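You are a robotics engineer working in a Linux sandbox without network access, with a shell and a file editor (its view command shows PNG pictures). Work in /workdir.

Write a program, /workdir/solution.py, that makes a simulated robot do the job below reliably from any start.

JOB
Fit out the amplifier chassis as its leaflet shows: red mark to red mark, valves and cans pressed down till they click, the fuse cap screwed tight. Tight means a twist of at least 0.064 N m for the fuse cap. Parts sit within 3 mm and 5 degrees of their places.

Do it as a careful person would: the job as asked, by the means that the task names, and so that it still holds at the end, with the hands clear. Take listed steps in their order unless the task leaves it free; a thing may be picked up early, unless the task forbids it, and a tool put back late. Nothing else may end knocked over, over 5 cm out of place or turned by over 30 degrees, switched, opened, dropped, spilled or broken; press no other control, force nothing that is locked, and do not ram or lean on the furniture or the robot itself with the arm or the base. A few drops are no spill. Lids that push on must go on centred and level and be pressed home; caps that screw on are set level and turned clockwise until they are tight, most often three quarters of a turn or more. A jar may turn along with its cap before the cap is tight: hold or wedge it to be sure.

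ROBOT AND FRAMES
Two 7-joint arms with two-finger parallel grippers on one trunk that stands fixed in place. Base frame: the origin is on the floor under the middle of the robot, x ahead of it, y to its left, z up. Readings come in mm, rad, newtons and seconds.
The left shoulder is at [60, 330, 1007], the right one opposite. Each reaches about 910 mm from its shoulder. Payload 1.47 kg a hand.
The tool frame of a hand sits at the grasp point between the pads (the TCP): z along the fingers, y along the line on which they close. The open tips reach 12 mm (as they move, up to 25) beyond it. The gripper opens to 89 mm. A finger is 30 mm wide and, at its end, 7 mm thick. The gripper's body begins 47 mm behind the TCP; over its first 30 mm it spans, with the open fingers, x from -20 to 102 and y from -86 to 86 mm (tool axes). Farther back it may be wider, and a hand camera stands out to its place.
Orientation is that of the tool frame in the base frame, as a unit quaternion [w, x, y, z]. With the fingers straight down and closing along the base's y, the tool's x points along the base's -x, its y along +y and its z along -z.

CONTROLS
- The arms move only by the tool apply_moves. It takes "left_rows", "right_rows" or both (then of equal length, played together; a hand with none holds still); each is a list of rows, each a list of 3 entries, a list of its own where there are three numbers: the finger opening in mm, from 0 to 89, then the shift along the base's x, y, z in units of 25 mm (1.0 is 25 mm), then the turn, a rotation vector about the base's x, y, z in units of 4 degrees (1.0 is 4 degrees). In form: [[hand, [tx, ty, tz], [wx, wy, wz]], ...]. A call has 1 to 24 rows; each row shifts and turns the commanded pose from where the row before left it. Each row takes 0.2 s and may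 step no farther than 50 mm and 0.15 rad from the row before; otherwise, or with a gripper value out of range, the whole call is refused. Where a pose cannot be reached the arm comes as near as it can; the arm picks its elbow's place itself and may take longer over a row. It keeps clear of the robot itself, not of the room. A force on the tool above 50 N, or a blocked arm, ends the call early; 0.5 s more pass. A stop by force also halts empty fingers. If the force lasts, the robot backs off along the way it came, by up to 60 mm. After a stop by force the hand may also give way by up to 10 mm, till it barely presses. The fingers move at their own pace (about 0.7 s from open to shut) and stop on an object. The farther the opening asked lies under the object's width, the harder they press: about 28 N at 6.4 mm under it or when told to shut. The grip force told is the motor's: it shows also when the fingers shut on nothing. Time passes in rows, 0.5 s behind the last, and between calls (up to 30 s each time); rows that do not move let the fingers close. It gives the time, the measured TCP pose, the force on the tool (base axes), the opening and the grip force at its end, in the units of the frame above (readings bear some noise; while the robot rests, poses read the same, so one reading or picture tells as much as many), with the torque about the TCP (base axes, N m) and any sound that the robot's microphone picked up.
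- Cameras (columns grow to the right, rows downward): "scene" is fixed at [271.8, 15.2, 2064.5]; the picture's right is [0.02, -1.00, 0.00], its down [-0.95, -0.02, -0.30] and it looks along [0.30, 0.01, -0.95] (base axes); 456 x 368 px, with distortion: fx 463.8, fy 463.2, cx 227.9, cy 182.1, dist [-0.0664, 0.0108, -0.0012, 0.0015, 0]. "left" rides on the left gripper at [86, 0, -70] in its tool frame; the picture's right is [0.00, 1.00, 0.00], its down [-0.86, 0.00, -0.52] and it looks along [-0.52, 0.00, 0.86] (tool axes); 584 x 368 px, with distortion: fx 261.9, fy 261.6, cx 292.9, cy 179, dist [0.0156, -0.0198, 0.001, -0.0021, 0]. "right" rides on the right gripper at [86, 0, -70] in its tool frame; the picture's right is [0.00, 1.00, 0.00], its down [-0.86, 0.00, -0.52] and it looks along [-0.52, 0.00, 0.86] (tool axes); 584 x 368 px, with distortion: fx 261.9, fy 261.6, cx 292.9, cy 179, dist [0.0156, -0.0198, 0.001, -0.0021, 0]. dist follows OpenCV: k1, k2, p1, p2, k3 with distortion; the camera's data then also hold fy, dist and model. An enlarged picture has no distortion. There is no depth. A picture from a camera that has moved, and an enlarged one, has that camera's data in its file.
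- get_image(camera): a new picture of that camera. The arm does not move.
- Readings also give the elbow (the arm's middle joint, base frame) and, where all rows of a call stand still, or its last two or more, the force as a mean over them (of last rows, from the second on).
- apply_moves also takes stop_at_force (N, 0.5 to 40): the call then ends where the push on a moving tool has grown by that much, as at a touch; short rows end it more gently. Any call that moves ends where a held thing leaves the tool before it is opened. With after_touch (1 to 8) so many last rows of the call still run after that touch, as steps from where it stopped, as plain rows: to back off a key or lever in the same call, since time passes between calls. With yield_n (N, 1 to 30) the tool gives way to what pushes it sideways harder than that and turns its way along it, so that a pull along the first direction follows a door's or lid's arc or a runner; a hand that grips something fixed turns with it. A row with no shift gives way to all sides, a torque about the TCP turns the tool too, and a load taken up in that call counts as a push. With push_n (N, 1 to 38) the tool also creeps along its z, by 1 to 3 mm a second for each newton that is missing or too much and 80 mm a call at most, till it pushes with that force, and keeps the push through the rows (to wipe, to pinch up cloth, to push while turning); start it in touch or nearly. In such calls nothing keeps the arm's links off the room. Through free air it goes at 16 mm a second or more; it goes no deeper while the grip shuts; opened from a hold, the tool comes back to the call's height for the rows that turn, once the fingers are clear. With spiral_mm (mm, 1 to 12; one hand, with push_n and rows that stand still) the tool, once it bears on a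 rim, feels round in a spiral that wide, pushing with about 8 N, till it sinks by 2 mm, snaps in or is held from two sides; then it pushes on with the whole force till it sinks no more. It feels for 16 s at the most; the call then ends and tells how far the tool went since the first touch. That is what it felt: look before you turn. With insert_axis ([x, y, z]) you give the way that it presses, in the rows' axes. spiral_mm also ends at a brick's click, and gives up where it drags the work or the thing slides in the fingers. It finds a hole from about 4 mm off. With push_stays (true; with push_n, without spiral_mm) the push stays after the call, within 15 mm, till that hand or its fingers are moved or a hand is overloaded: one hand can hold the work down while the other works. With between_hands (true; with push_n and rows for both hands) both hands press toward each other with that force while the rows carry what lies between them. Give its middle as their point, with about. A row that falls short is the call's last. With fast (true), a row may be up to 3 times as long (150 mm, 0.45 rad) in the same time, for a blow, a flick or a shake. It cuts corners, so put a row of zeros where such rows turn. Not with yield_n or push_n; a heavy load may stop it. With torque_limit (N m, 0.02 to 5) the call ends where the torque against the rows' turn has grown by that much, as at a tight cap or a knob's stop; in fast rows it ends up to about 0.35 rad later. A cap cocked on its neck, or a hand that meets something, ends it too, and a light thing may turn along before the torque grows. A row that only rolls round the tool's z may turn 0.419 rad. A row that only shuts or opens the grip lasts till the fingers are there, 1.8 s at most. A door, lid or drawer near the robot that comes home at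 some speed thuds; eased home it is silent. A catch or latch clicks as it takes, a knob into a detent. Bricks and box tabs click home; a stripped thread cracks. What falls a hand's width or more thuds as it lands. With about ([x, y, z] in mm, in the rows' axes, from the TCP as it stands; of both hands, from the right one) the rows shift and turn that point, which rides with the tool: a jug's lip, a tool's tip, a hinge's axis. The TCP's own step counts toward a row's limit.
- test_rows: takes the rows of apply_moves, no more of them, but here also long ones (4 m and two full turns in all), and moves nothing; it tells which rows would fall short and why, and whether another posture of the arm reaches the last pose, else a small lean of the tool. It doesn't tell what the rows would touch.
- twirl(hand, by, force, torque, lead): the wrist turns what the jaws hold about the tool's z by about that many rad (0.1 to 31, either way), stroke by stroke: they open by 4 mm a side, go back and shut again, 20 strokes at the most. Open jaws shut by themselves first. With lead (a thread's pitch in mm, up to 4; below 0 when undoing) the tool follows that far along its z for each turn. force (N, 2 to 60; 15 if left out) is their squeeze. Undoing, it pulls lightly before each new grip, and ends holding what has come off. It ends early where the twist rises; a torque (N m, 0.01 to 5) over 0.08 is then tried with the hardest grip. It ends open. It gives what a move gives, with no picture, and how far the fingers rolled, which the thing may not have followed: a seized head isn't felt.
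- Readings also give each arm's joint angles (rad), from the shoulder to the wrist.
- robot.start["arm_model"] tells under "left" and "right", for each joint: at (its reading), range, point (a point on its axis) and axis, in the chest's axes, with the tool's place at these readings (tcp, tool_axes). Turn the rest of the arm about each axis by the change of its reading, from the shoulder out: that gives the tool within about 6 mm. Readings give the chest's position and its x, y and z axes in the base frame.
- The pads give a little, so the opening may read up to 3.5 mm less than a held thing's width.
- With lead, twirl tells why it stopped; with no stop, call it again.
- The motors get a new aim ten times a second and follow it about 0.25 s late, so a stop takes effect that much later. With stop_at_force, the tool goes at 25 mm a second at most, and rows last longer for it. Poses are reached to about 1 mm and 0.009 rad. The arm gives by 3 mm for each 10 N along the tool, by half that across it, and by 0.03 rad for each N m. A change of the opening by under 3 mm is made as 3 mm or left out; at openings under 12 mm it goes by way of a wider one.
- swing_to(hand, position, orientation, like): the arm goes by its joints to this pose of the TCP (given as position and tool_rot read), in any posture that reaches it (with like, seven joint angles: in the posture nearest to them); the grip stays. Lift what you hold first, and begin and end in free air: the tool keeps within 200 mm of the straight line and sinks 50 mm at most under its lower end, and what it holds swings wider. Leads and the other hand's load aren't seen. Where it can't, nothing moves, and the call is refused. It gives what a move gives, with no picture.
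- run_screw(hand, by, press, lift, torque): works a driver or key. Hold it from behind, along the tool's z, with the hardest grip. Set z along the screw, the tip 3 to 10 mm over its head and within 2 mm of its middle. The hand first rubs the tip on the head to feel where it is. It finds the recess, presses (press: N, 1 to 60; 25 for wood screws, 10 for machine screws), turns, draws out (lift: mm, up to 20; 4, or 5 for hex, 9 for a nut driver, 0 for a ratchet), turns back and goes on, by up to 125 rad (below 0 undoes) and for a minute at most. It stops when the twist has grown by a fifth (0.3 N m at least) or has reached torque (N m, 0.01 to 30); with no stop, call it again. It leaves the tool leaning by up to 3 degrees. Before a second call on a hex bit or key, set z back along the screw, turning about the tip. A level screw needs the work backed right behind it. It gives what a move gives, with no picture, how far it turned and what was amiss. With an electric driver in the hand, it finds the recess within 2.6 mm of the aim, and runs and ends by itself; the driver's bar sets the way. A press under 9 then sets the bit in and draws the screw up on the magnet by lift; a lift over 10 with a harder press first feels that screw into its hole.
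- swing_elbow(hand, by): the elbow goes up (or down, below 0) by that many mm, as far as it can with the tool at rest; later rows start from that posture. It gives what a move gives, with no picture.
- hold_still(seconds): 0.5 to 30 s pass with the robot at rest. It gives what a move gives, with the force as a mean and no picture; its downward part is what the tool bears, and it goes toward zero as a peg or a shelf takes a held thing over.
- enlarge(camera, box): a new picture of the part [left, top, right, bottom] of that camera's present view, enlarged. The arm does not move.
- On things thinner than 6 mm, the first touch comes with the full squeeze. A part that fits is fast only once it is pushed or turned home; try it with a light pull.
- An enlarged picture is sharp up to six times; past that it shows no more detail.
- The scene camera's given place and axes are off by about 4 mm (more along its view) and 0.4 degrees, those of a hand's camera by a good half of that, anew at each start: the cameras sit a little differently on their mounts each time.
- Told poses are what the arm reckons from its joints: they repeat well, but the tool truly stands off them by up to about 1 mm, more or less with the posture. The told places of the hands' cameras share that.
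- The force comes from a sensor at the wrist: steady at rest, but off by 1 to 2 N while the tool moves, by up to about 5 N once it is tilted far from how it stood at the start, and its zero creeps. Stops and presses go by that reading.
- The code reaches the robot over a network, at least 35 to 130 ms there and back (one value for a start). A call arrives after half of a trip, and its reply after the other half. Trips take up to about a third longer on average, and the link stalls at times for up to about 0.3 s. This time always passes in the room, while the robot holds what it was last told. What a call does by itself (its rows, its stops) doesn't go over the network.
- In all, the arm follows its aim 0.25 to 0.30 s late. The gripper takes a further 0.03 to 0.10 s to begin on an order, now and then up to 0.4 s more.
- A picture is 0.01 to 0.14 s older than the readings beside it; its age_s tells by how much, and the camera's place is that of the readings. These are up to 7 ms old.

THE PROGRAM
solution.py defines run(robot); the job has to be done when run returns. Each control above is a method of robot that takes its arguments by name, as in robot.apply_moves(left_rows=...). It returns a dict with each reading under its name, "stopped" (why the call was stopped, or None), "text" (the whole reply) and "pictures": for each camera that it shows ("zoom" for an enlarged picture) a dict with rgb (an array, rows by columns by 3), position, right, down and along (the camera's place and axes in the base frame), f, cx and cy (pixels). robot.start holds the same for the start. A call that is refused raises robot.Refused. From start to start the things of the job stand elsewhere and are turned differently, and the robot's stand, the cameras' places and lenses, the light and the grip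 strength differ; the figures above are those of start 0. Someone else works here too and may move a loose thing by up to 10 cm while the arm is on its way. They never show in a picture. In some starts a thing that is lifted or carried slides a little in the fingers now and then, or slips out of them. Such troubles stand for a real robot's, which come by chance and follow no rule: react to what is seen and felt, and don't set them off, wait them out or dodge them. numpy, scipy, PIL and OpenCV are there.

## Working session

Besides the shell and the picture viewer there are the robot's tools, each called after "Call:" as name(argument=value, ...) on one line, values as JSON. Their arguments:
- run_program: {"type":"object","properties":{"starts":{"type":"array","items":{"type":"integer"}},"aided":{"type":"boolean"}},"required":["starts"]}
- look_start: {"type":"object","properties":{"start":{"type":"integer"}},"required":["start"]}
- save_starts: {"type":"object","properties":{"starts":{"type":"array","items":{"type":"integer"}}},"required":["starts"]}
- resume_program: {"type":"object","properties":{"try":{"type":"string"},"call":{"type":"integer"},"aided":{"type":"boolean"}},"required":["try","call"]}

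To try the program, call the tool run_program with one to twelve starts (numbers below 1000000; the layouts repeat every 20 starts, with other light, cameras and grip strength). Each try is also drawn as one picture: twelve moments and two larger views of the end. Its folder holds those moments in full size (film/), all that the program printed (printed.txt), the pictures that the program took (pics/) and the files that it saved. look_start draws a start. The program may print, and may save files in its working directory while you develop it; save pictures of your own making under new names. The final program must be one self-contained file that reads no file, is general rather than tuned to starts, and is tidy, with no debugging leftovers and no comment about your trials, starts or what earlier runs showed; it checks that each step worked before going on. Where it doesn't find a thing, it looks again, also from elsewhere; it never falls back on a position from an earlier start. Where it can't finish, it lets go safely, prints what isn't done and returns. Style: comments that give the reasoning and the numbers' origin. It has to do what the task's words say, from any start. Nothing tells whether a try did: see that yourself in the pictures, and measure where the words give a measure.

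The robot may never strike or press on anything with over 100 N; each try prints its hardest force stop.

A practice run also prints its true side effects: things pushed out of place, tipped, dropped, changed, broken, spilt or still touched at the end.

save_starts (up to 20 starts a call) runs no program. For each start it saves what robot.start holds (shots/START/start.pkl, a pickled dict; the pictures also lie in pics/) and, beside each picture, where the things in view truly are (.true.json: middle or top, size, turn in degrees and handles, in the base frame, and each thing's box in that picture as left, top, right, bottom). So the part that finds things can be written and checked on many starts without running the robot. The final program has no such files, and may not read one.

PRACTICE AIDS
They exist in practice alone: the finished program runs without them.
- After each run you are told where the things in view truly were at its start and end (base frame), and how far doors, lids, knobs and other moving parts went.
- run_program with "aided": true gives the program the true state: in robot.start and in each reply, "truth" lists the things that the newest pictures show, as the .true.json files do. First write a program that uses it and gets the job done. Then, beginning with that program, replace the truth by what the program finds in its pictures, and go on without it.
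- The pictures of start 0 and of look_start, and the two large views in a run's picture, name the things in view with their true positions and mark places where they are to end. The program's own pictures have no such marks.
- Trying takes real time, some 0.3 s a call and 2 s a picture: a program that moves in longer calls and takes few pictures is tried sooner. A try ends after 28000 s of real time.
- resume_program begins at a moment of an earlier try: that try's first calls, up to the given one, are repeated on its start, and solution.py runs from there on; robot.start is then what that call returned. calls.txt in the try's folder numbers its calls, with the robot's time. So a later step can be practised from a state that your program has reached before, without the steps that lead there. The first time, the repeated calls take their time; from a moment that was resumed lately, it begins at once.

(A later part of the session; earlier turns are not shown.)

```bash
cd /workdir; sed -n 420,830p dev/sol.py
```

```text
        mount, chassis = solution[:6], solution[6:10]
    return mount, chassis


def fit_pose(views, kind, foot, axes, spread, pivot=0):
    """A part's foot, its frame (x to the mark, z up its axis) and the score, near an expected pose.

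    spread has six columns, the likely deviations: shifts, and rotations about the point that lies
    pivot above the foot.
    """
    def poses(x):
        change = x @ spread
        turned = axes @ turn(change[:, 3:]).transpose(0, 2, 1)
        return foot + change[:, :3] + pivot * (axes[2] - turned[:, 2]), turned

    def score(x, blur):
        feet, turned = poses(x)
        total = np.mean([v.match(kind.body, feet, blur, turned[:, 2]) for v in views], 0)
        if kind.stripe is not None:
            marks = [v.match(kind.stripe, feet, blur, turned[:, 2], turned[:, 0]) for v in views]
            total = .65 * total + .35 * np.mean(marks, 0)
        return total - .002 * (x ** 2).sum(1)

    best, quality = search(score, np.ones(len(spread)), 1.0, .22, first=4000, rounds=14)
    feet, turned = poses(best[None])
    return feet[0], turned[0], quality


def deviations(axes, shifts, turns):
    """A spread for fit_pose: shifts (mm) along and turns (degrees) about the rows of axes."""
    sizes = np.r_[shifts, np.radians(turns)]
    return (np.kron(np.eye(2), axes) * sizes[:, None])[sizes > 0]


# ----------------------------------------------------------------------------------------- the robot

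def enlarge(robot, name, eye, axes, point, size):
    """A View of camera name that spans about size mm round point, or as much as the camera sees."""
    camera = robot.start['pictures'][name]
    extent = np.array(camera['rgb'].shape[1::-1])
    local = (point - eye) @ axes
    half = extent / 2 * min(1, size * camera['f'] / abs(local[2]) / extent[1])
    middle = local[:2] / local[2] * camera['f'] + [camera['cx'], camera['cy']]
    middle = np.clip(middle, half, extent - half)
    reply = robot.enlarge(camera=name, box=np.r_[middle - half, middle + half].tolist())
    return View(reply['pictures']['zoom'])


def clearance(points, tcp, orientations, opening):
    """Least distance of the points from the gripper, for each of many orientations."""
    # Boxes (x, y, z) to (x, y, z) in the tool frame, mirrored in y. A finger thickens from 8 mm at
    # its tip to 44 mm at the knuckle; behind the fingers come the camera and the round palm.
    fingers = (25, 8), (15, 10), (5, 13), (-5, 17), (-12, 22), (-19, 27), (-26, 33), (-35, 44)
    boxes = [((-15, 0, -95), (15, opening / 2 + thickness, z)) for z, thickness in fingers]
    boxes += [((20, 0, -100), (102, 45, -47)), ((-20, 0, -95), (20, opening / 2 + 20, -35)),
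              ((-38, 0, -250), (38, 32, -77)), ((-28, 0, -250), (28, 52, -77))]
    near = points[np.linalg.norm(points - tcp, axis=1) < 160] - tcp
    local = near @ orientations
    local[..., 1] = abs(local[..., 1])
    gaps = [np.linalg.norm(local - np.clip(local, low, high), axis=-1) for low, high in boxes]
    return np.min(gaps, axis=(0, 2), initial=99)


class Hand:
    """An arm with its gripper and camera. p and R are the TCP's place and axes as last read."""

    # Stiffness of the joints in N m/rad, from how far the tool gives under a measured push.
    STIFFNESS = np.array([1410, 1410, 940, 940, 940, 750, 750])

    def __init__(self, robot, name):
        self.robot, self.name = robot, name
        self.sign = 1 if name == 'left' else -1
        self.model = robot.start['arm_model'][name]
        self.shoulder = np.add(robot.start['chest position'], self.model['point'][0])
        self.holding = None     # the kind of part in the fingers
        self.clicked = False
        self.read(robot.start)
        self.opening = min(89, self.gap)
        camera = View(robot.start['pictures'][name])
        self.eye, self.eye_axes = (camera.eye - self.p) @ self.R, self.R.T @ camera.axes
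        self.mount = np.zeros(6)
        self.chassis = None     # as this arm reckons it

    def read(self, reply):
        self.p = np.array(reply[f'{self.name}_position'])
        self.R = Rotation.from_quat(np.roll(reply[f'{self.name}_tool_rot'], -1)).as_matrix()
        self.joints = reply[f'{self.name}_joint angles']
        self.gap = reply[f'{self.name}_finger_gap']
        self.clicked |= any(sound in str(reply.get('heard')) for sound in ('snap', 'click'))
        if self.holding and self.gap < self.holding.radius:
            name, self.holding, self.opening = self.holding.name, None, 50
            raise PartLost(f'the {name} has left the fingers')
        return reply['stopped'] or ''

    def wrist(self, p, R):
        """The reach to spare at a pose, and the wrist's roll from the middle of its range.

        From the arm model: the sixth joint lies 247 mm behind the TCP and 76 mm beside the tool's
        axis, and the stretched arm measures 649 mm from the shoulder to there.
        """
        arm = p - 247 * R[:, 2] - self.shoulder
        outward = unit(arm - R[:, 2] * (arm @ R[:, 2]))
        return 649 - np.linalg.norm(arm - 76 * outward), azimuth(outward @ R)

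    def reaches(self, p, R):
        """Neither stretched, nor folded up, nor at the 175 degree end of the roll."""
        spare, roll = self.wrist(p, R)
        return 6 < spare < 480 and abs(roll) < 165

    def play(self, steps, **options):
        """Play (shift, rotation vector) steps; tells why they were stopped, if they were."""
        rows = [[self.opening, (shift / 25).tolist(), (np.degrees(rotation) / 4).tolist()]
                for shift, rotation in steps]
        for first in range(0, len(rows), 24):
            call = {f'{self.name}_rows': rows[first:first + 24], **options}
            stopped = self.read(self.robot.apply_moves(**call))
            if stopped:
                return stopped
        return ''

    def grip(self, opening):
        self.opening = float(opening)
        self.play([np.zeros((2, 3))])

    def glide(self, p, R, step, **options):
        """One straight move. The roll goes the way that keeps the wrist within its range."""
        tilt = Rotation.align_vectors([R[:, 2]], [self.R[:, 2]])[0].as_rotvec()
        roll = azimuth(R[:, 0] @ turn(tilt) @ self.R)
        roll += 360 * round((self.wrist(self.p, self.R)[1] - self.wrist(p, R)[1] - roll) / 360)
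        roll = np.radians(roll)
        count = int(max(np.linalg.norm(p - self.p) / step, np.linalg.norm([*tilt, roll]) / .135)) + 1
        way = [turn(tilt * t) @ self.R @ turn(UP * roll * t) for t in np.linspace(0, 1, count + 1)]
        return self.play([((p - self.p) / count, Rotation.from_matrix(b @ a.T).as_rotvec())
                          for a, b in zip(way, way[1:])], **options)

    def move(self, p, R=None, step=40, within=3):
        """Go straight through free air, and again for what friction in the joints leaves over."""
        R = self.R if R is None else R
        for _ in range(3):
            stopped = self.glide(p, R, step)
            if stopped and 'held thing' not in stopped:
                raise Trouble(f'the {self.name} arm was {stopped}')
            if np.linalg.norm(self.p - p) < within:
                return
        if np.linalg.norm(self.p - p) > 5:
            raise Trouble(f'the {self.name} arm does not get to {p.round()}')

    def move_to_height(self, z, **options):
        self.move(np.r_[self.p[:2], z], **options)

    def lower(self, z, force, step=5):
        """Go straight down to z, or to a touch of that force; tells whether it touched."""
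        return bool(self.glide(np.r_[self.p[:2], z], self.R, step, stop_at_force=force))

    def enter(self, inside, end):
        """Lower a close fit to end, feeling round if it lands on the rim; tells whether it got inside."""
        self.lower(end, force=6, step=2)
        if self.p[2] > inside:
            self.play([np.zeros((2, 3))] * 2, push_n=8, spiral_mm=2)
        return self.p[2] < inside

    def swing(self, p, R):
        """Transfer the hand by its joints, which also sets the elbow back over the arm."""
        if np.linalg.norm(self.p - p) < 3 and angle_between(self.R, R) < 1:
            return
        outward = azimuth(p - 247 * R[:, 2] - self.shoulder)
        like = [-self.sign * np.radians(outward), .3, 0, 1.8, 0, 1,
                self.sign * np.radians(self.wrist(p, R)[1])]
        try:
            stopped = self.read(self.robot.swing_to(
                hand=self.name, position=p.tolist(), like=np.array(like).tolist(),
                orientation=np.roll(Rotation.from_matrix(R).as_quat(), 1).tolist()))
        except self.robot.Refused:
            stopped = ''
        if stopped:
            raise Trouble(f'the {self.name} arm was {stopped}')
        if np.linalg.norm(self.p - p) > 5:
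            self.move(p, R)

    def park(self):
        """High and near the shoulder: clear of the work and out of the scene camera's way."""
        self.swing(self.shoulder + [290, 70 * self.sign, 0], posture(0, 10))

    def give(self, force):
        """The shift and rotation vector by which the tool yields to a force on it."""
        axes, origin, joints = np.eye(3), np.zeros(3), []
        for at, point, axis, angle in zip(*(self.model[key] for key in ('at', 'point', 'axis')),
                                          self.joints):
            point, axis = np.array(point), unit(np.array(axis))
            joints.append((axes @ point + origin, axes @ axis))
            rotation = turn(axis * (angle - at))
            axes, origin = axes @ rotation, origin + axes @ (point - rotation @ point)
        tcp = axes @ self.model['tcp'] + origin
        jacobian = np.array([[*np.cross(axis, tcp - point) / 1000, *axis] for point, axis in joints])
        bend = (jacobian[:, :3] @ force / self.STIFFNESS) @ jacobian
        # The wrist itself adds 0.365 mm/N along the tool and 0.09 mm/N across it.
        along = self.R[:, 2] * (self.R[:, 2] @ force)
        return np.r_[1000 * bend[:3] + .365 * along + .09 * (force - along), bend[3:]]

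    def press(self, home, forces):
        """Press down in rising steps until a click; home is the TCP's height with the part seated.

        The arm bends sideways as well as up, so each step aims off by what the force will bend it.
        """
        def aim_at(offset):
            change = (offset - aim).reshape(2, 3)
            count = int(np.linalg.norm(change[0]) / 3) + 1
            self.play([change / count] * count + [0 * change] * 2)
            aim[:] = offset

        start, aim = self.p[2], np.zeros(6)
        for force in forces:
            if self.clicked:
                break
            depth = max(self.p[2] - 3, home - 1) - start
            aim_at(np.r_[depth * UP, 0, 0, 0] - self.give(force * UP))
        aim_at(np.r_[(self.p[2] - start) * UP, 0, 0, 0])

    def twirl(self, **options):
        stopped = self.read(self.robot.twirl(hand=self.name, force=20, **options))
        self.opening = self.gap
        return stopped

    def zoom(self, point, size):
        view = enlarge(self.robot, self.name, self.p + self.R @ self.eye, self.R @ self.eye_axes,
                       point, size)
        return view.correct(self.mount)

    def viewpoint(self, point, back, distance=285, rise=145):
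        """The pose whose camera sees point from azimuth back, past the fingers, wrist upright."""
        R = posture(back + 45 * self.sign, 18, back + 180)
        return point + distance * heading(back) + rise * UP - R @ self.eye, R

    def watching_sides(self, point):
        """Two azimuths 28 degrees apart on this arm's own side, clear of the other arm."""
        return azimuth(self.shoulder - point) + self.sign * np.array([25, -3])

    def look(self, point, back, size):
        """A view of point from above all parts, or None if the arm cannot get there."""
        pose = self.viewpoint(point, back, distance=185, rise=230)
        if not self.reaches(*pose):
            return None
        self.swing(*pose)
        return self.zoom(point, size)


# ------------------------------------------------------------------------------------------ the job

TRAVEL = 162    # TCP over the deck in transfers: the fingertips pass 30 mm over a fitted power valve
HOVER = 7       # gap under a part while it is measured; room for a slip along the fingers


@dataclass(eq=False)
class Part:
    kind: Kind
    foot: np.ndarray
    rank: float                 # orders like parts as they were laid out
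    mark: float = 0             # azimuth of a valve's red stripe
    misfits: tuple = ()         # the sockets on which it did not click


@dataclass(eq=False)
class Task:
    """How one part gets into one socket."""
    part: Part
    socket: Socket
    hand: Hand
    watcher: Hand
    grip: float
    opening: float
    pick: np.ndarray            # the tool's orientation at the part
    spin: float                 # by how much the part is turned on the way
    foot: np.ndarray = None     # the held part's foot and frame in the tool frame
    axes: np.ndarray = None
    sight: np.ndarray = None    # what moves the watcher's present view into the hand's reckoning
    screwed: bool = False       # whether a cap is on its thread

    @property
    def kind(self):
        return self.part.kind

    @property
    def mark(self):
        return self.part.mark + self.spin

    @property
    def top(self):
        return on_chassis(self.hand.chassis, self.socket.top)

    @property
    def hover(self):
        return self.top + UP * (self.kind.covers + self.kind.pins + HOVER)

    def pose(self, foot, mark):
        """The tool's pose that holds the part upright at foot with its mark at that azimuth."""
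        R = frame(UP, heading(mark)).T @ self.axes
        return foot - R @ self.foot, R

    def tcp_height(self, foot_over_socket):
        return self.top[2] + foot_over_socket - (self.hand.R @ self.foot)[2]


class Fitter:
    def __init__(self, robot):
        self.robot = robot
        self.hands = Hand(robot, 'left'), Hand(robot, 'right')
        self.scene = View(robot.start['pictures']['scene'])
        self.scene_chassis = None   # the chassis as the scene camera reckons it
        self.chassis = None
        self.steps = list(STEPS)    # still to do
        self.loose = []             # the parts on the mat
        self.rings = []             # the tops of the cork rings that have been emptied
        self.task = None

    def work(self):
        """Do the steps; whatever has moved or slipped is looked for again, a few times a step."""
        mishaps, stock_known = 0, False
        while self.steps:
            try:
                if self.chassis is None:
                    self.find_chassis()
                if not stock_known:
                    self.take_stock()
                    stock_known = True
                task = self.choose(self.steps[0][0])
                self.fit(task)
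                self.steps.remove((task.kind, task.socket))
                mishaps = 0
            except (PartLost, ChassisLost, Misfit) as mishap:
                mishaps, stock_known = mishaps + 1, False
                if mishaps > 8:
                    raise
                print(f'Looking again: {mishap}.')
                self.clear_hands()
                if isinstance(mishap, ChassisLost):
                    self.chassis = None

    # ---- finding things

    def scene_zoom(self, point, size):
        return enlarge(self.robot, 'scene', self.scene.eye, self.scene.axes, point, size)

    def sight_chassis(self, zoom, ahead):
        """The chassis pose by one camera, given as its zoom function, or None."""
        chassis = spot_chassis(zoom(ahead, np.inf))
        if chassis is None:
            return None
        chassis, quality = refine_chassis(zoom(chassis[:3], 400), chassis)
        return chassis if quality > .55 else None  # clutter scores under 0.5, the chassis over 0.7

    def find_chassis(self):
        self.park()
        chassis = self.scene_chassis = self.sight_chassis(self.scene_zoom, self.scene.eye - 1000 * UP)
        for hand in self.hands:
            if chassis is None:
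                # With this lean the hand's camera looks straight down.
                hand.swing(hand.shoulder + [560, -200 * hand.sign, 130], posture(0, 31))
                chassis = self.sight_chassis(hand.zoom, hand.p - 300 * UP)
                hand.park()
        if chassis is None:
            raise ChassisLost('the chassis is not to be seen')

        middle = on_chassis(chassis, (-20, 0, 12))
        for hand in self.hands:
            views = []
            for back in hand.watching_sides(middle):
                hand.swing(*hand.viewpoint(middle, back))
                views.append(hand.zoom(middle, 260))
            # Views with the wrist rolled far apart tell the camera's error from the chassis' place.
            for side, lean in (-85, 5), (-25, 20), (45, 5):
                hand.swing(on_chassis(chassis, (-55, 0, 142)), posture(side * hand.sign, lean))
                views.append(hand.zoom(middle, 400))
            hand.park()
            hand.mount, hand.chassis = calibrate(views, chassis)
        self.chassis = np.mean([hand.chassis for hand in self.hands], 0)

    def look_by_scene(self, point):
        """A scene view, moved so that it agrees with the hands about the chassis."""
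        if self.scene_chassis is None:
            return None
        view = self.scene_zoom(point, 340)
        rotation = turn(UP * np.radians(self.chassis[3] - self.scene_chassis[3]))
        view.eye = self.chassis[:3] + rotation @ (view.eye - self.scene_chassis[:3])
        view.axes = rotation @ view.axes
        return view

    def look_by_hand(self, point):
        hand, other = self.hands_for(point)
        other.park()
        return hand.look(point, azimuth(hand.shoulder - point), 300)

    def hands_for(self, point):
        """The nearer hand, then the other."""
        return sorted(self.hands, key=lambda hand: np.linalg.norm(hand.shoulder - point))

    def missing(self):
        """How many of each kind are needed and not yet found."""
        return Counter(kind for kind, _ in self.steps) - Counter(part.kind for part in self.loose)

    def take_stock(self):
        """Find the parts that are still needed: by the scene camera, failing that by the hands'."""
        def sought():
            return {POWER if kind is RECTIFIER else kind for kind in self.missing()}

        known, self.loose = self.loose, []
        for look in self.look_by_scene, self.look_by_hand:
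            self.park()
            for quality, part in self.survey(look, sought()) if sought() else ():
                # Two parts cannot stand within 18 mm: the better outline has the place.
                if part.kind not in sought() or any(
                        np.linalg.norm((part.foot - other.foot)[:2]) < 18 for other in self.loose):
```

```bash
cd /workdir; sed -n 830,1220p dev/sol.py
```

```text
                        np.linalg.norm((part.foot - other.foot)[:2]) < 18 for other in self.loose):
                    continue
                # Clutter scores up to 1.3 times a kind's least; what may be clutter is seen from near.
                sure = part.kind.stripe is None and quality > 1.45
                if (sure or self.inspect(part)) and part.kind in self.missing():
                    self.loose.append(part)
        self.recognise(known)

    def recognise(self, known):
        """Carry over what was known of each part, also of one that has been moved since."""
        for kind in {part.kind for part in known} & {part.kind for part in self.loose}:
            old, new = ([part for part in parts if part.kind is kind] for parts in (known, self.loose))
            # The root makes one long move cheaper than a chain of short ones.
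            cost = [[np.linalg.norm(a.foot - b.foot) ** .5 for b in new] for a in old]
            for i, j in zip(*linear_sum_assignment(cost)):
                new[j].rank, new[j].misfits = old[i].rank, old[i].misfits

    def rank(self, foot):
        """Like parts wait in rows that run as the sockets do, row after row clockwise round the chassis."""
        x, y, _ = frame(UP, heading(self.chassis[3])) @ (foot - self.chassis[:3])
        return 2.5 * x * np.sign(y) - y  # so that the step to the next row outweighs a row's length

    def survey(self, look, kinds):
        """(Score over the kind's least, part) for all that may be one of these kinds, best first."""
        pitch, count = 2.5, 80      # cells of 200 mm on and round the mat, one picture each
        grid = (np.indices((count, count, 1)).transpose(1, 2, 3, 0)[:, :, 0] - [39.5, 39.5, 0]) * pitch
        # What is seen on the chassis is no loose part, nor is an emptied ring.
        others = np.vstack([self.fixed_points(), *self.rings])
        finds = []
        for y, x in product(range(-400, 401, 200), (-80, 120)):
            view = look(on_chassis(self.chassis, (x, y, MAT)))
            for kind in kinds if view else ():
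                spots = on_chassis(self.chassis, grid + (x, y, MAT + kind.rest))
                scores = view.match(kind.waiting, spots.reshape(-1, 3), 1.3).reshape(count, count)
                peaks = (scores == cv2.dilate(scores, np.ones((7, 7)))) & (scores > .7 * kind.least)
                for spot in spots[peaks]:
                    foot, quality = locate(view, kind.waiting, spot, 2)
                    sight = unit(foot + UP * kind.waiting[:, 2].mean() - view.eye)
                    free = np.linalg.norm(np.cross(others - view.eye, sight), axis=1).min() > 8
                    if free and quality > .85 * kind.least and view.shows(foot, 10):
                        finds.append((quality / kind.least, Part(kind, foot, self.rank(foot))))
        return sorted(finds, key=lambda find: -find[0])

    def inspect(self, part):
        """Walk round a part until it is in plain view, a valve with its stripe; tells whether it was."""
        hand, other = self.hands_for(part.foot)
        other.park()
        foot = part.foot + UP * (hand.chassis[2] - self.chassis[2])
        for offset in 0, 45, -45, 90, -90, 135, -135, 180:
            view = hand.look(foot + 15 * UP, azimuth(hand.shoulder - foot) + offset, 130)
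            if view is None:
                continue
            kind = part.kind
            seen, quality = locate(view, kind.waiting, foot, 8)
            if quality < kind.least or np.linalg.norm(seen - foot) > 8:
                continue
            if kind.stripe is not None:
                # Beyond 55 degrees from head-on the stripe is too narrow to be read.
                sides = azimuth(view.eye - seen) + np.linspace(-55, 55, 221)
                if kind.waiting is OCTAL:
                    # The rectifier's brown base is redder than its cork ring, a black base less red.
                    base, cork = (view.redness(seen + radius * heading(sides) + z * UP)
                                  for radius, z in ((15.5, 9), (18, -6)))
                    kind = RECTIFIER if base > cork else POWER
                scores = view.match(kind.stripe, np.tile(seen, (len(sides), 1)), .5, UP, heading(sides))
                if scores.max() <= max(.42, scores[0], scores[-1]):
                    continue
                part.mark = sides[scores.argmax()]
            part.kind, part.foot = kind, seen
            return True
        return False

    # ---- planning

    def fixed_points(self, without=None):
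        """Points on the chassis and on all that stands on it, but for one socket and its parts."""
        points = [CHASSIS_POINTS]
        points += [column(np.multiply(socket.top, (1, 1, 0)), socket.radius, socket.top[2])
                   for socket in SOCKETS if socket is not without]
        points += [column(socket.top + UP * kind.seat, kind.radius, kind.height)
                   for kind, socket in STEPS if (kind, socket) not in self.steps and socket is not without]
        return on_chassis(self.chassis, np.vstack(points))

    def obstacles(self, part, socket=None):
        """Points on everything but this part and socket."""
        others = [column(other.foot, other.kind.radius, other.kind.height)
                  for other in self.loose if other is not part]
        # The largest cork ring stands for those left behind.
        rings = [column(top - 15 * UP, 18, 15) for top in self.rings]
        return np.vstack([self.fixed_points(socket), *others, *rings])

    def rate(self, hand, points, tcp, orientations, opening, enough):
        """Worth of each orientation at tcp, from its clearance (up to enough) and its spare reach."""
        high = np.r_[tcp[:2], self.chassis[2] + TRAVEL]
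        room = clearance(points, tcp, orientations, opening)
        spare = [hand.wrist(high, R)[0] for R in orientations]
        possible = [hand.reaches(high, R) and hand.reaches(tcp, R) for R in orientations]
        worth = 2 * np.minimum(room, enough) + .2 * np.minimum(spare, 25)
        return np.where((room > 1.5) & possible, worth, -np.inf)

    def plans(self, part, socket, hand, watcher):
        """(Worth, task) for each lean and style of grip, with the best roll of the wrist."""
        kind, top = part.kind, on_chassis(self.chassis, socket.top)
        at_part, at_socket = self.obstacles(part), self.obstacles(part, socket)
        # The watcher has to see between the fingers, with the hand's camera on the far side.
        offsets = np.arange(-52, 53, 4)
        place_sides = watcher.watching_sides(top).mean() + 180 + offsets
        if kind.stripe is None:
            pick_sides = azimuth(part.foot - hand.shoulder) + np.arange(-150, 151, 6)
        else:
            pick_sides = place_sides - (self.chassis[3] + 180 - part.mark)
        # In a tight spot the fingers open less wide and take less of the part's length.
        length = kind.height - (kind.grip - 24)
        styles = (16, 0), (10, 0), (16, .2), (10, .2), (10, .4)
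        for (style, (spare, forgone)), lean in product(enumerate(styles), kind.leans):
            grip, opening = kind.grip + forgone * length, 2 * kind.radius + spare
            picks, places = (np.array([posture(side, lean) for side in sides])
                             for sides in (pick_sides, place_sides))
            # Loose parts are known to about 2 mm, the sockets to well under 1 mm.
            pick = self.rate(hand, at_part, part.foot + UP * grip, picks, opening, enough=7)
            place = self.rate(hand, at_socket, top + UP * (kind.seat + grip), places, opening, enough=4.5)
            spins = wrap(place_sides - pick_sides[:, None])
            worth = pick[:, None] + place - .08 * abs(offsets) - .01 * abs(spins)
            if kind.stripe is not None:
                worth[~np.eye(len(worth), dtype=bool)] = -np.inf
            i, j = np.unravel_index(worth.argmax(), worth.shape)
            if np.isfinite(worth[i, j]):
                yield (worth[i, j] - 2 * style - .3 * abs(lean - kind.leans[0]),
                       Task(part, socket, hand, watcher, grip, opening, picks[i], spins[i, j]))

    def choose(self, kind):
        """The best way to bring the next part of this kind, by the hand nearer to it if possible."""
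        parts = sorted((part for part in self.loose if part.kind is kind), key=lambda part: part.rank)
        if not parts:
            raise PartLost(f'no upright {kind.name} is to be seen')
        # A can clicks on its own socket only. So like parts are dealt out in the order in which they
        # were laid out, or in the next order that no missing click speaks against.
        deals = [list(zip(parts, sockets))
                 for sockets in permutations(socket for wanted, socket in self.steps if wanted is kind)]
        deal = min(deals, key=lambda deal: sum(part.misfits.count(socket) for part, socket in deal))
        # The far sockets come first, so that the hand need not reach over fitted parts.
        middle = np.mean([part.foot for part in parts], 0)
        deal.sort(key=lambda pair: -np.linalg.norm(on_chassis(self.chassis, pair[1].top) - middle))
        for order, (part, socket) in product((1, -1), deal):
            plans = list(self.plans(part, socket, *self.hands_for(part.foot)[::order]))
            if plans:
                return max(plans, key=lambda plan: plan[0])[1]
        raise PartLost(f'no hand can get at a {kind.name}')

    # ---- fitting one part

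    def fit(self, task):
        if self.task is None or self.task.hand is not task.hand:
            self.park()
        self.task = task
        task.watcher.swing(*self.watching_poses(task)[0])
        self.pick(task)
        self.carry(task, task.hover, task.mark)
        for _ in range(5):
            self.align(task)
            if self.insert(task) and self.let_go(task):
                self.loose.remove(task.part)
                if task.kind.ring:
                    self.rings.append(task.part.foot + UP * (task.kind.ring - task.kind.rest))
                return
            print(f'The {task.kind.name} is not home; taking it out again.')
            self.withdraw(task)
        raise Trouble(f'the {task.kind.name} does not go home in the {task.socket.name}')

    def sight_part(self, task, size, reach):
        """Bring the part's place up to date with the hand's own camera."""
        part, hand = task.part, task.hand
        foot = np.r_[part.foot[:2], hand.chassis[2] + MAT + part.kind.rest]
        seen, quality = locate(hand.zoom(foot + 20 * UP, size), part.kind.waiting, foot, reach)
        # From so steep and near, glare and the part's own top hide some of its edges.
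        if quality < .8 * part.kind.least or np.linalg.norm(seen - foot) > reach:
            raise PartLost(f'the {part.kind.name} is no longer where it was')
        part.foot = seen
        return seen + UP * task.grip

    def pick(self, task):
        hand, part = task.hand, task.part
        hand.swing(np.r_[part.foot[:2], self.chassis[2] + TRAVEL], task.pick)
        hand.opening = task.opening
        hand.move(part.foot + UP * (task.grip + 70), task.pick)
        grasp = self.sight_part(task, size=110, reach=7)
        hand.move(grasp + 70 * UP, task.pick)
        if hand.lower(grasp[2], force=5, step=20):
            raise PartLost(f'something is in the way of the fingers at the {part.kind.name}')
        # It may have been moved while the hand came down.
        grasp = self.sight_part(task, size=80, reach=5)
        if np.linalg.norm(grasp - hand.p) > .8:
            hand.move(grasp, task.pick, within=.8)
        self.close(task)
        # The jaws have centred the part along y.
        task.foot = (part.foot - hand.p) @ hand.R * [1, 0, 1]
        task.axes = frame(UP, heading(part.mark)) @ hand.R

    def close(self, task):
        hand = task.hand
        hand.grip(0)
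        # The pads give, so the gap may read up to 3.5 mm under the width.
        if not -4 < hand.gap - 2 * task.kind.radius < 2:
            hand.grip(task.opening)
            raise PartLost(f'the fingers did not close on a {task.kind.name}')
        hand.holding = task.kind

    def carry(self, task, foot, mark):
        """Lift the part, take it over all that lies on the way, and hold it at foot."""
        hand = task.hand
        p, R = task.pose(foot, mark)
        points = self.obstacles(task.part)
        way = np.linspace(hand.p[:2], p[:2], 40)
        below = np.linalg.norm(points[:, None, :2] - way, axis=2).min(1) < 45
        bottom = max(points[below, 2].max(initial=0) + 15, self.chassis[2] + 87)
        height = bottom + task.kind.pins + task.grip
        hand.move(hand.p + 20 * UP, step=8)  # gently out of the ring or socket
        hand.move_to_height(max(height, hand.p[2]))
        hand.move(np.r_[p[:2], hand.p[2]], R)
        hand.move(p + 8 * UP, R, step=25)
        if hand.lower(p[2], force=4):
            hand.move(hand.p + HOVER * UP)

    def watching_poses(self, task):
        """The watcher's two poses at the socket, the nearer first."""
        watcher = task.watcher
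        top = on_chassis(watcher.chassis, task.socket.top)
        poses = [watcher.viewpoint(top, back) for back in watcher.watching_sides(top)]
        return sorted(poses, key=lambda pose: np.linalg.norm(pose[0] - watcher.p))

    def socket_view(self, task, hand):
        """A picture of the socket and what is just above it."""
        tall = task.kind.covers / 2
        return hand.zoom(on_chassis(hand.chassis, task.socket.top) + UP * (20 + tall), 85 + 1.2 * tall)

    def anchored_view(self, task, hand):
        """Such a picture, its eye moved so that the socket appears at task.top, and that move."""
        view = self.socket_view(task, hand)
        move = task.top - on_chassis(hand.chassis, task.socket.top)
        shift, quality = line_up(view, [(task.socket.outline, task.top - move)], 4)
        if quality < .22:
            raise ChassisLost(f'the {task.socket.name} is no longer where it was')
        view.eye = view.eye + move - shift
        return view, move - shift

    def measure(self, task):
        """Bring the held part's pose in the tool frame up to date; tells whether it was seen."""
        hand, kind = task.hand, task.kind
        views = []
        for pose in self.watching_poses(task):
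            task.watcher.swing(*pose)
            view, task.sight = self.anchored_view(task, task.watcher)
            views.append(view)
        if kind in (FUSE, CAP):
            # The fingers hide most of these from the side, but not from the hand's own camera.
            views.append(self.anchored_view(task, hand)[0])
        # Between flat pads a part can slide, spin and rock about the closing line, but hardly else.
        spread = deviations(frame(UP, hand.R[:, 1]), shifts=(1.2, 2.5, 3),
                            turns=(2.3, .5, 0 if kind.stripe is None else 6))
        foot, axes, quality = fit_pose(views, kind, hand.p + hand.R @ task.foot,
                                       task.axes @ hand.R.T, spread, pivot=task.grip - 10)
        if quality > .3:
            task.foot, task.axes = (foot - hand.p) @ hand.R, axes @ hand.R
        return quality > .3

    def align(self, task):
        """Hold the part upright over the socket, mark to mark; a large correction is measured anew."""
        hand = task.hand
        for _ in range(4):
            if self.measure(task):
                p, R = task.pose(task.hover, task.mark)
                foot_error = np.linalg.norm((hand.p + hand.R @ task.foot - task.hover)[:2])
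                settled = foot_error < 2 and angle_between(hand.R, R) < 3
                hand.move(p, R, step=10, within=.5)
                if settled:
                    return
        raise Trouble(f'the {task.kind.name} cannot be lined up with the {task.socket.name}')

    def insert(self, task):
        """Bring the aligned part home; tells whether it felt and sounded so."""
        home = task.tcp_height(task.kind.seat)
        if task.kind is FUSE:
            # The fingertips, 24.5 mm past the TCP, stay over the holder; the fuse slides on alone.
            return task.hand.enter(task.tcp_height(-7), max(home + 2, task.top[2] + 27))
        if task.kind is CAP:
            return task.hand.enter(task.tcp_height(-2.5), home) and self.screw(task)
        return self.push(task, home)

    def push(self, task, home):
        """Push a valve or can home; tells whether it clicked."""
        hand, kind = task.hand, task.kind
        hand.clicked = False
        entry = home + kind.pins + 5
        hand.lower(home - 2, force=4, step=4)
        if hand.p[2] > entry:
            hand.lower(home - 2, force=8, step=4)  # a little more takes it past a mere brush
        if hand.p[2] > entry:
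            return False
        hand.press(home, kind.pushes)
        if kind is CAN and not hand.clicked and hand.p[2] < home + 2:
            task.part.misfits += (task.socket,)
            raise Misfit(f'this {kind.name} does not click on the {task.socket.name}')
        return hand.clicked

    def screw(self, task):
        """Screw the cap down; tells whether the twist rose to what was asked."""
        hand = task.hand
        hand.holding, task.screwed = None, True
        if not any('rose to the torque' in hand.twirl(by=25, torque=.1, lead=PITCH) for _ in range(2)):
            return False
        # Each new grip on the cap's facets may turn it back a little, so a slow turn finishes it,
        # twice over since the grip itself loads the wrist at first. 0.064 N m is tight; the rest
        # covers the wrist's noise and what it feels of side forces.
        hand.grip(0)
        slow_turn = [(0 * UP, np.radians(.5) * hand.R[:, 2])] * 96
        return all('torque' in hand.play(slow_turn, torque_limit=.15) for _ in range(2))

    def let_go(self, task):
        """Release the part and check it; one that is not home is gripped again."""
        hand = task.hand
        held = hand.p, hand.R
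        hand.holding = None
        hand.grip(task.opening)
        hand.move_to_height(self.chassis[2] + TRAVEL)
        if self.is_home(task):
            return True
        hand.move(held[0] + 40 * UP, held[1])
        if hand.lower(held[0][2], force=5, step=20):
            raise Trouble(f'the {task.kind.name} is not home and stands in the way of the fingers')
        self.close(task)
        return False

    def withdraw(self, task):
        """Take the part back up to where it is lined up."""
        hand = task.hand
        if task.screwed:
            task.screwed = False
            hand.twirl(by=-25, lead=-PITCH)
            self.close(task)
            # That leaves the wrist at the end of its roll; a swing, well clear, brings it back.
            hand.move_to_height(self.chassis[2] + TRAVEL, step=10)
            hand.swing(hand.p, task.pose(task.hover, task.mark)[1])
        hand.move_to_height(task.tcp_height(task.hover[2] - task.top[2]), step=5)

    def is_home(self, task):
        """Whether the released part stands within the job's 3 mm and 5 degrees, with a margin."""
        kind = task.kind
        view = self.socket_view(task, task.watcher)
        view.eye = view.eye + task.sight
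        home, upright = task.top + UP * kind.seat, frame(UP, heading(task.mark))
        if kind is FUSE:
            kind = replace(kind, body=kind.body[kind.body[:, 2] > -kind.seat])
        spread = deviations(frame(UP, view.eye - home), shifts=(0, .4, 2.5),
                            turns=(1.5, 0, 0 if kind.stripe is None else 4))
        foot, axes, quality = fit_pose([view], kind, home, upright, spread)
        return quality > .25 and np.linalg.norm(foot - home) < 2.2 and angle_between(axes, upright) < 4.2

    # ---- ending

    def park(self):
        for hand in self.hands:
            hand.park()

    def clear_hands(self):
        """Set a held part back where it came from, and take both hands off the work."""
        task, self.task = self.task, None
        if task:
            hand = task.hand
            if hand.holding:
                try:
                    self.carry(task, task.part.foot + UP * (task.kind.pins + 15), task.part.mark)
                except Trouble as trouble:
                    print(f'Setting the {task.kind.name} down where it is: {trouble}.')
                hand.holding = None
                hand.lower(task.part.foot[2] + task.grip - 3, force=4)
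            hand.grip(task.opening)
            hand.move_to_height(max(hand.p[2], self.chassis[2] + TRAVEL))
        self.park()


def run(robot):
    fitter = Fitter(robot)
    for stage in fitter.work, fitter.clear_hands:
        try:
            stage()
        except (Trouble, robot.Refused) as trouble:
            print(f'Stopped: {trouble}.')
    for kind, socket in fitter.steps:
        print(f'Not done: the {kind.name} for the {socket.name}.')
    if not fitter.steps:
        print('All parts are fitted.')
```

```bash
cd /workdir; cat dev/shim.py; cat dev/t20.py; ls runs
```

```text
# ---- practice shim
import builtins,time,traceback
np.set_printoptions(precision=2,suppress=True,linewidth=200)
_S=dict(clock=0,calls=0,truth=None,reply={})
def log(*a):
    with open('log.txt','a') as f: builtins.print('%4d %5.0f'%(_S['calls'],_S['clock']),*a,file=f)
def print(*a): builtins.print(*a);log('PRINT',*a)
class _Robot:
    def __init__(s,r): s.r=r;s.start=r.start;s.Refused=r.Refused
    def __getattr__(s,n):
        def f(**k):
            try: r=getattr(s.r,n)(**k)
            except s.r.Refused as e: log('REFUSED',n,e);raise
            _S['calls']+=1;_S['clock']=r.get('clock',_S['clock'])
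            if n=='enlarge':_S['truth']=r.get('truth')
            else:
                _S['reply']=r
                if r.get('heard') or r['stopped']:log('   ev',n,r.get('heard'),str(r['stopped'])[:70],r.get('fingers rolled',''))
            return r
        return f
def _after(owner,name,show):
    g=globals();old=getattr(owner,name) if owner else g[name]
    def new(*a,**k):
        r=old(*a,**k)
        try: show(r,*a,**k)
        except Exception: log(traceback.format_exc())
        return r
    setattr(owner,name,new) if owner else g.__setitem__(name,new)
def _true(kind,near):
    t=[t for t in _S['truth'] or [] if t['name']==kind.name]
    if not t:return ''
    t=min(t,key=lambda t:np.linalg.norm(np.array(t['centre'])-near));return 'TRUE %s yaw %s tilt %s'%(t['centre'],t['yaw'],t['tilt'])
def _force(h): r=_S['reply'];return np.array(r.get(h.name+'_mean force',r[h.name+'_wrist_force']))
_after(None,'refine_chassis',lambda r,*a:log('chassis',*r))
_after(None,'calibrate',lambda r,*a:log('cal',r[0][:3],np.degrees(r[0][3:]),r[1]))
_after(None,'locate',lambda r,v,s,f,reach:reach>2 and log('  locate',r[0],'d',(r[0]-f)[:2],'q %.2f'%r[1]))
_after(None,'line_up',lambda r,v,t,reach,plane=None,fine=0:reach==4 and log('  socket',r[0],'q %.2f'%r[1]))
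_after(None,'fit_pose',lambda r,v,k,f,ax,*a,**kw:log('  FIT',len(v),k.name,r[0],'d',r[0]-f,'rot',np.degrees(Rotation.from_matrix(r[1].T@ax).as_rotvec()),'q %.2f'%r[2],_true(k,f)))
_after(Fitter,'survey',lambda r,*a:log('survey',*['%s %s %.2f;'%(p.kind.name[:6],p.foot[:2].round(),q) for q,p in sorted(r,key=lambda x:-x[0])]))
_after(Fitter,'take_stock',lambda r,F:log('stock',*['%s %s %.0f;'%(p.kind.name[:6],p.foot[:2].round(1),wrap(p.mark+90)) for p in F.loose]))
_after(Fitter,'choose',lambda t,*a:log('TASK',t.kind.name,t.socket.name,t.hand.name,t.part.foot,'side %.0f spin %.0f lean %.0f grip %.0f open %.0f'%(azimuth(t.pick[:,0]),t.spin,np.degrees(np.arccos(-t.pick[2,2])),t.grip,t.opening)))
_after(Fitter,'close',lambda r,F,t:log('  closed',t.hand.p,t.hand.gap,_true(t.kind,t.hand.p)))
_after(Fitter,'carry',lambda r,F,t,*a:log('  carried',t.hand.p,t.hand.gap,np.array(t.hand.joints)))
_after(Fitter,'align',lambda r,F,t:log('  aligned off',t.hand.p+t.hand.R@t.foot-t.hover,'foot',t.foot))
_after(Hand,'lower',lambda r,h,z,*a,**k:log('  lower',r,h.p,'short %.1f'%(h.p[2]-z),_force(h)))
_after(Hand,'press',lambda r,h,z,f:log('  press',h.clicked,h.p,'over %.1f'%(h.p[2]-z),_force(h)))
_after(Hand,'enter',lambda r,h,i,e:log('  enter',r,h.p,'inside by %.1f'%(i-h.p[2]),[l for l in _S['reply']['text'].split('\n') if 'first touch' in l]))
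_after(Fitter,'inspect',lambda r,F,p:log('  inspect',r,p.kind.name,p.foot))
_after(Hand,'twirl',lambda r,h,**k:log('  twirl',h.p,r))
_after(Fitter,'is_home',lambda r,F,t:log('HOME' if r else 'NOTHOME',t.kind.name))
_run=run
def run(robot):
    t=time.process_time()
    try:_run(_Robot(robot))
    except Exception: log(traceback.format_exc());raise
    log('END cpu %.0f'%(time.process_time()-t))
# planner on randomly moved parts
from t10 import *;from multiprocessing import Pool
def job(seed):
    rng=np.random.default_rng(seed);F=make();idx=[1,2,3,4,5,0][seed%6];p=F.loose[idx]
    while True:
        f=p.foot+heading(rng.uniform(0,360))*rng.uniform(40,100)
        if not(565<f[0]<835 and f[1]>-385):continue
        O=F.obstacles(p);gap=np.linalg.norm((O-f)[:,:2],axis=1).min()-max(p.kind.radius,9)
        if gap>8:break
    p.foot=f
    for k,s in STEPS:
        if k.stripe is not None:
            q=[x for x in F.loose if x.kind is k][0];F.loose.remove(q);F.steps.remove((k,s));continue
        try:t=F.choose(k)
        except PartLost as e:return 'FAIL %s %s gap %.0f %s left %d'%(p.kind.name,f[:2],gap,e,len(F.steps))
        if t.hand.name=='left':return 'left '+show(F,t)
        F.steps.remove((k,t.socket));F.loose.remove(t.part);k.ring and F.rings.append(t.part.foot+UP*(k.ring-k.rest))
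if __name__=='__main__':
    R=Pool(2).map(job,range(90));print('\n'.join(r for r in R if r),sum(r is None for r in R))
002_start1
003_start0
004_start0
005_start0
006_start0
007_start0
008_start0
009_start0
010_start0
011_start0
012_start0
013_start1
014_start2
014_start3
014_start4
014_start5
014_start6
014_start7
015_start1
016_start8
017_start10
017_start11
017_start12
017_start13
017_start14
017_start15
017_start16
017_start17
017_start18
017_start19
017_start6
017_start9
018_start16
018_start18
018_start2
018_start9
019_start2
020_start2
021_start11
021_start13
021_start16
021_start17
021_start18
021_start2
021_start3
021_start9
022_start16
023_start16
024_start20
024_start21
024_start22
024_start23
024_start24
024_start25
024_start26
024_start27
024_start28
024_start29
024_start30
024_start31
025_start21
```

```bash
cd /workdir/dev; cat t10.py; nproc; time python t20.py
```

```text
# offline: planner on the known layout
import pickle,time,sys;from sol import *
np.set_printoptions(precision=1,suppress=True,linewidth=190)
class Rb: start=pickle.load(open('../shots/0/start.pkl','rb'))
def make():
    F=Fitter(Rb);F.chassis=np.array([678,-14.4,798,0])
    for h in F.hands:h.chassis=F.chassis
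    T=[(FUSE,608,-254,0),(CAP,608,-324,0),(CAN,773,-239,0),(CAN,773,-304,0),(CAN,693,-269,0),(CAN,693,-334,0),(SMALL,608,321,-90),(SMALL,608,261,-50),(SMALL,608,201,-125),(SMALL,678,321,-75),(POWER,783,316,-120),(POWER,763,241,-65),(RECTIFIER,683,206,-45)]
    F.loose=[Part(k,np.array([x,y,748.+k.rest]),F.rank(np.array([x,y,748.])),yaw-90 if k.stripe is not None else 0) for k,x,y,yaw in T];return F
def show(F,t):
    h=t.hand;p=t.part.foot+UP*t.grip;R2=turn(UP*np.radians(t.spin))@t.pick;q=t.top+UP*(t.kind.seat+t.grip)
    return '%-16s %s %s %-15s side %4.0f>%4.0f lean %.0f grip %.0f open %.0f clear %.1f %.1f spare %.0f %.0f'%(t.kind.name,h.name[0],t.part.foot[:2],t.socket.name,azimuth(t.pick[:,0]),azimuth(R2[:,0]),np.degrees(np.arccos(-t.pick[2,2])),t.grip,t.opening,clearance(F.obstacles(t.part),p,t.pick[None],t.opening)[0],clearance(F.obstacles(t.part,t.socket),q,R2[None],t.opening)[0],h.wrist(np.r_[p[:2],960],t.pick)[0],h.wrist(np.r_[q[:2],960],R2)[0])
if __name__=='__main__':
    F=make();print(F.hands[0].eye,F.hands[0].shoulder)
    c=F.loose[2];print([clearance(F.obstacles(c),c.foot+46*UP,posture(s,20)[None],g) for s,g in((10,47),(-20,43))])
    for k,s in STEPS:
        t0=time.time();t=F.choose(k);print(show(F,t),'%.1fs'%(time.time()-t0));F.steps.remove((k,t.socket));F.loose.remove(t.part);k.ring and F.rings.append(t.part.foot+UP*(k.ring-k.rest))
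    for h in F.hands:
        print(h.wrist(h.shoulder+[290,70*h.sign,0],posture(0,10)),[np.array(h.wrist(*h.viewpoint(np.array([x,y*h.sign,773.]),azimuth(h.shoulder-[x,y*h.sign,0])+o,185,230))) for x,y in((608,201),(608,321),(783,316)) for o in(0,45,-45)])
2
FAIL screening can [ 783.7 -190.6] gap 10 no hand can get at a screening can left 1
FAIL fuse cap [ 607.5 -227.2] gap 13 no hand can get at a fuse left 13
FAIL fuse cap [ 599.3 -279.9] gap 13 no hand can get at a fuse left 13 87
real	3m31.242s
user	6m19.098s
sys	0m30.199s
```

```bash
cd /workdir/runs; grep -h "PRINT" 021_*/log.txt 024_*/log.txt | sort | uniq -c | sort -rn | head -30; grep -h "stock" 024_start25/log.txt 024_start26/log.txt 024_start20/log.txt 024_start30/log.txt | cut -c1-400
```

```text
      1  498   718 PRINT All parts are fitted.
      1  455   645 PRINT All parts are fitted.
      1  441   665 PRINT All parts are fitted.
      1  437   634 PRINT All parts are fitted.
      1  434   662 PRINT All parts are fitted.
      1  431   618 PRINT All parts are fitted.
      1  419   634 PRINT All parts are fitted.
      1  419   629 PRINT All parts are fitted.
      1  419   621 PRINT All parts are fitted.
      1  419   619 PRINT All parts are fitted.
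      1  418   653 PRINT All parts are fitted.
      1  418   605 PRINT All parts are fitted.
      1  418   602 PRINT All parts are fitted.
      1  414   604 PRINT All parts are fitted.
      1  412   629 PRINT All parts are fitted.
      1  411   612 PRINT All parts are fitted.
      1  409   638 PRINT All parts are fitted.
      1  402   592 PRINT All parts are fitted.
      1  401   612 PRINT All parts are fitted.
      1  322   521 PRINT Looking again: the screening can is no longer where it was.
      1  309   491 PRINT Looking again: the screening can is no longer where it was.
      1  135   169 PRINT Stopped: the right arm does not get to [625. -99. 959.].
      1  135   169 PRINT Not done: the small valve for the cream socket 4.
      1  135   169 PRINT Not done: the small valve for the cream socket 3.
      1  135   169 PRINT Not done: the small valve for the cream socket 2.
      1  135   169 PRINT Not done: the small valve for the cream socket 1.
      1  135   169 PRINT Not done: the screening can for the cream socket 4.
      1  135   169 PRINT Not done: the screening can for the cream socket 3.
      1  135   169 PRINT Not done: the screening can for the cream socket 2.
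      1  135   169 PRINT Not done: the screening can for the cream socket 1.
  53    79 stock screen [ 693.3 -334.2] 90; fuse c [ 608.3 -323.9] 90; screen [ 772.9 -304.3] 90; screen [ 693.2 -269.4] 90; fuse [ 608.5 -254.5] 90; screen [ 773.  -239.4] 90; small  [607.8 200.5] -125; rectif [682.9 206.1] -45; power  [762.3 240.5] -66; small  [608.2 260.6] -52; power  [782.2 315.6] -120; small  [607.7 320.8] -91; small  [677.7 320.7] -76;
 336   529 stock screen [ 816.1 -354. ] 90; screen [ 693.3 -334.3] 90; screen [ 693.3 -269.5] 90;
  51    74 stock screen [ 692.8 -332.5] 90; fuse c [ 608.3 -322.1] 90; screen [ 772.6 -302.6] 90; screen [ 692.9 -267.8] 90; fuse [ 608.7 -252.6] 90; screen [ 772.7 -237.8] 90; small  [609.4 202. ] -125; rectif [685.2 206.9] -49; power  [763.6 242.9] -66; small  [609.2 262.1] -52; power  [782.7 317.8] -119; small  [608.5 322.2] -90; small  [679.4 322.5] -76;
 323   500 stock screen [ 692.8 -332.6] 90; screen [ 772.6 -302.7] 90; screen [ 692.9 -267.8] 90; screen [ 788.  -189.7] 90;
  51    70 stock screen [ 693.5 -333.6] 90; fuse c [ 609.  -323.4] 90; screen [ 772.9 -303.6] 90; screen [ 693.2 -268.8] 90; fuse [ 608.3 -254.3] 90; screen [ 772.9 -238.8] 90; small  [607.5 200.9] -124; rectif [682.6 205.8] -48; power  [762.1 240.9] -66; small  [607.8 260.9] -52; power  [781.8 316. ] -120; small  [607.3 320.7] -90; small  [677.7 321. ] -76;
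 154   197 stock screen [ 693.5 -333.5] 90; screen [ 772.9 -303.6] 90; fuse c [ 651.8 -276.5] 90; screen [ 693.2 -268.8] 90; screen [ 772.9 -238.8] 90; small  [607.1 200.8] -125; rectif [682.8 205.8] -48; power  [762.  240.8] -65; small  [607.8 261. ] -53; power  [781.8 315.6] -120; small  [607.3 320.9] -90; small  [677.5 321. ] -76;
  51    71 stock screen [ 693.2 -333.3] 90; fuse c [ 608.1 -323.3] 90; screen [ 773.2 -303.3] 90; screen [ 693.2 -268.5] 90; fuse [ 608.4 -254.4] 90; screen [ 773.1 -238.3] 90; small  [608.7 200.5] -125; rectif [683.8 205.9] -48; power  [763.5 240.6] -66; small  [608.9 260.9] -52; power  [783.7 316.2] -120; small  [608.7 320.8] -90; small  [679.4 321.4] -75;
 110   141 stock screen [ 693.2 -333.3] 90; screen [ 773.2 -303.3] 90; screen [ 693.2 -268.5] 90; fuse c [ 645.2 -247.7] 90; screen [ 773.1 -238.3] 90; small  [609.1 200.8] -125; rectif [684.2 205.7] -47; power  [763.2 241.1] -66; small  [608.6 260.6] -52; power  [782.8 316.4] -120; small  [608.4 320.9] -90; small  [679.6 321. ] -75;
```

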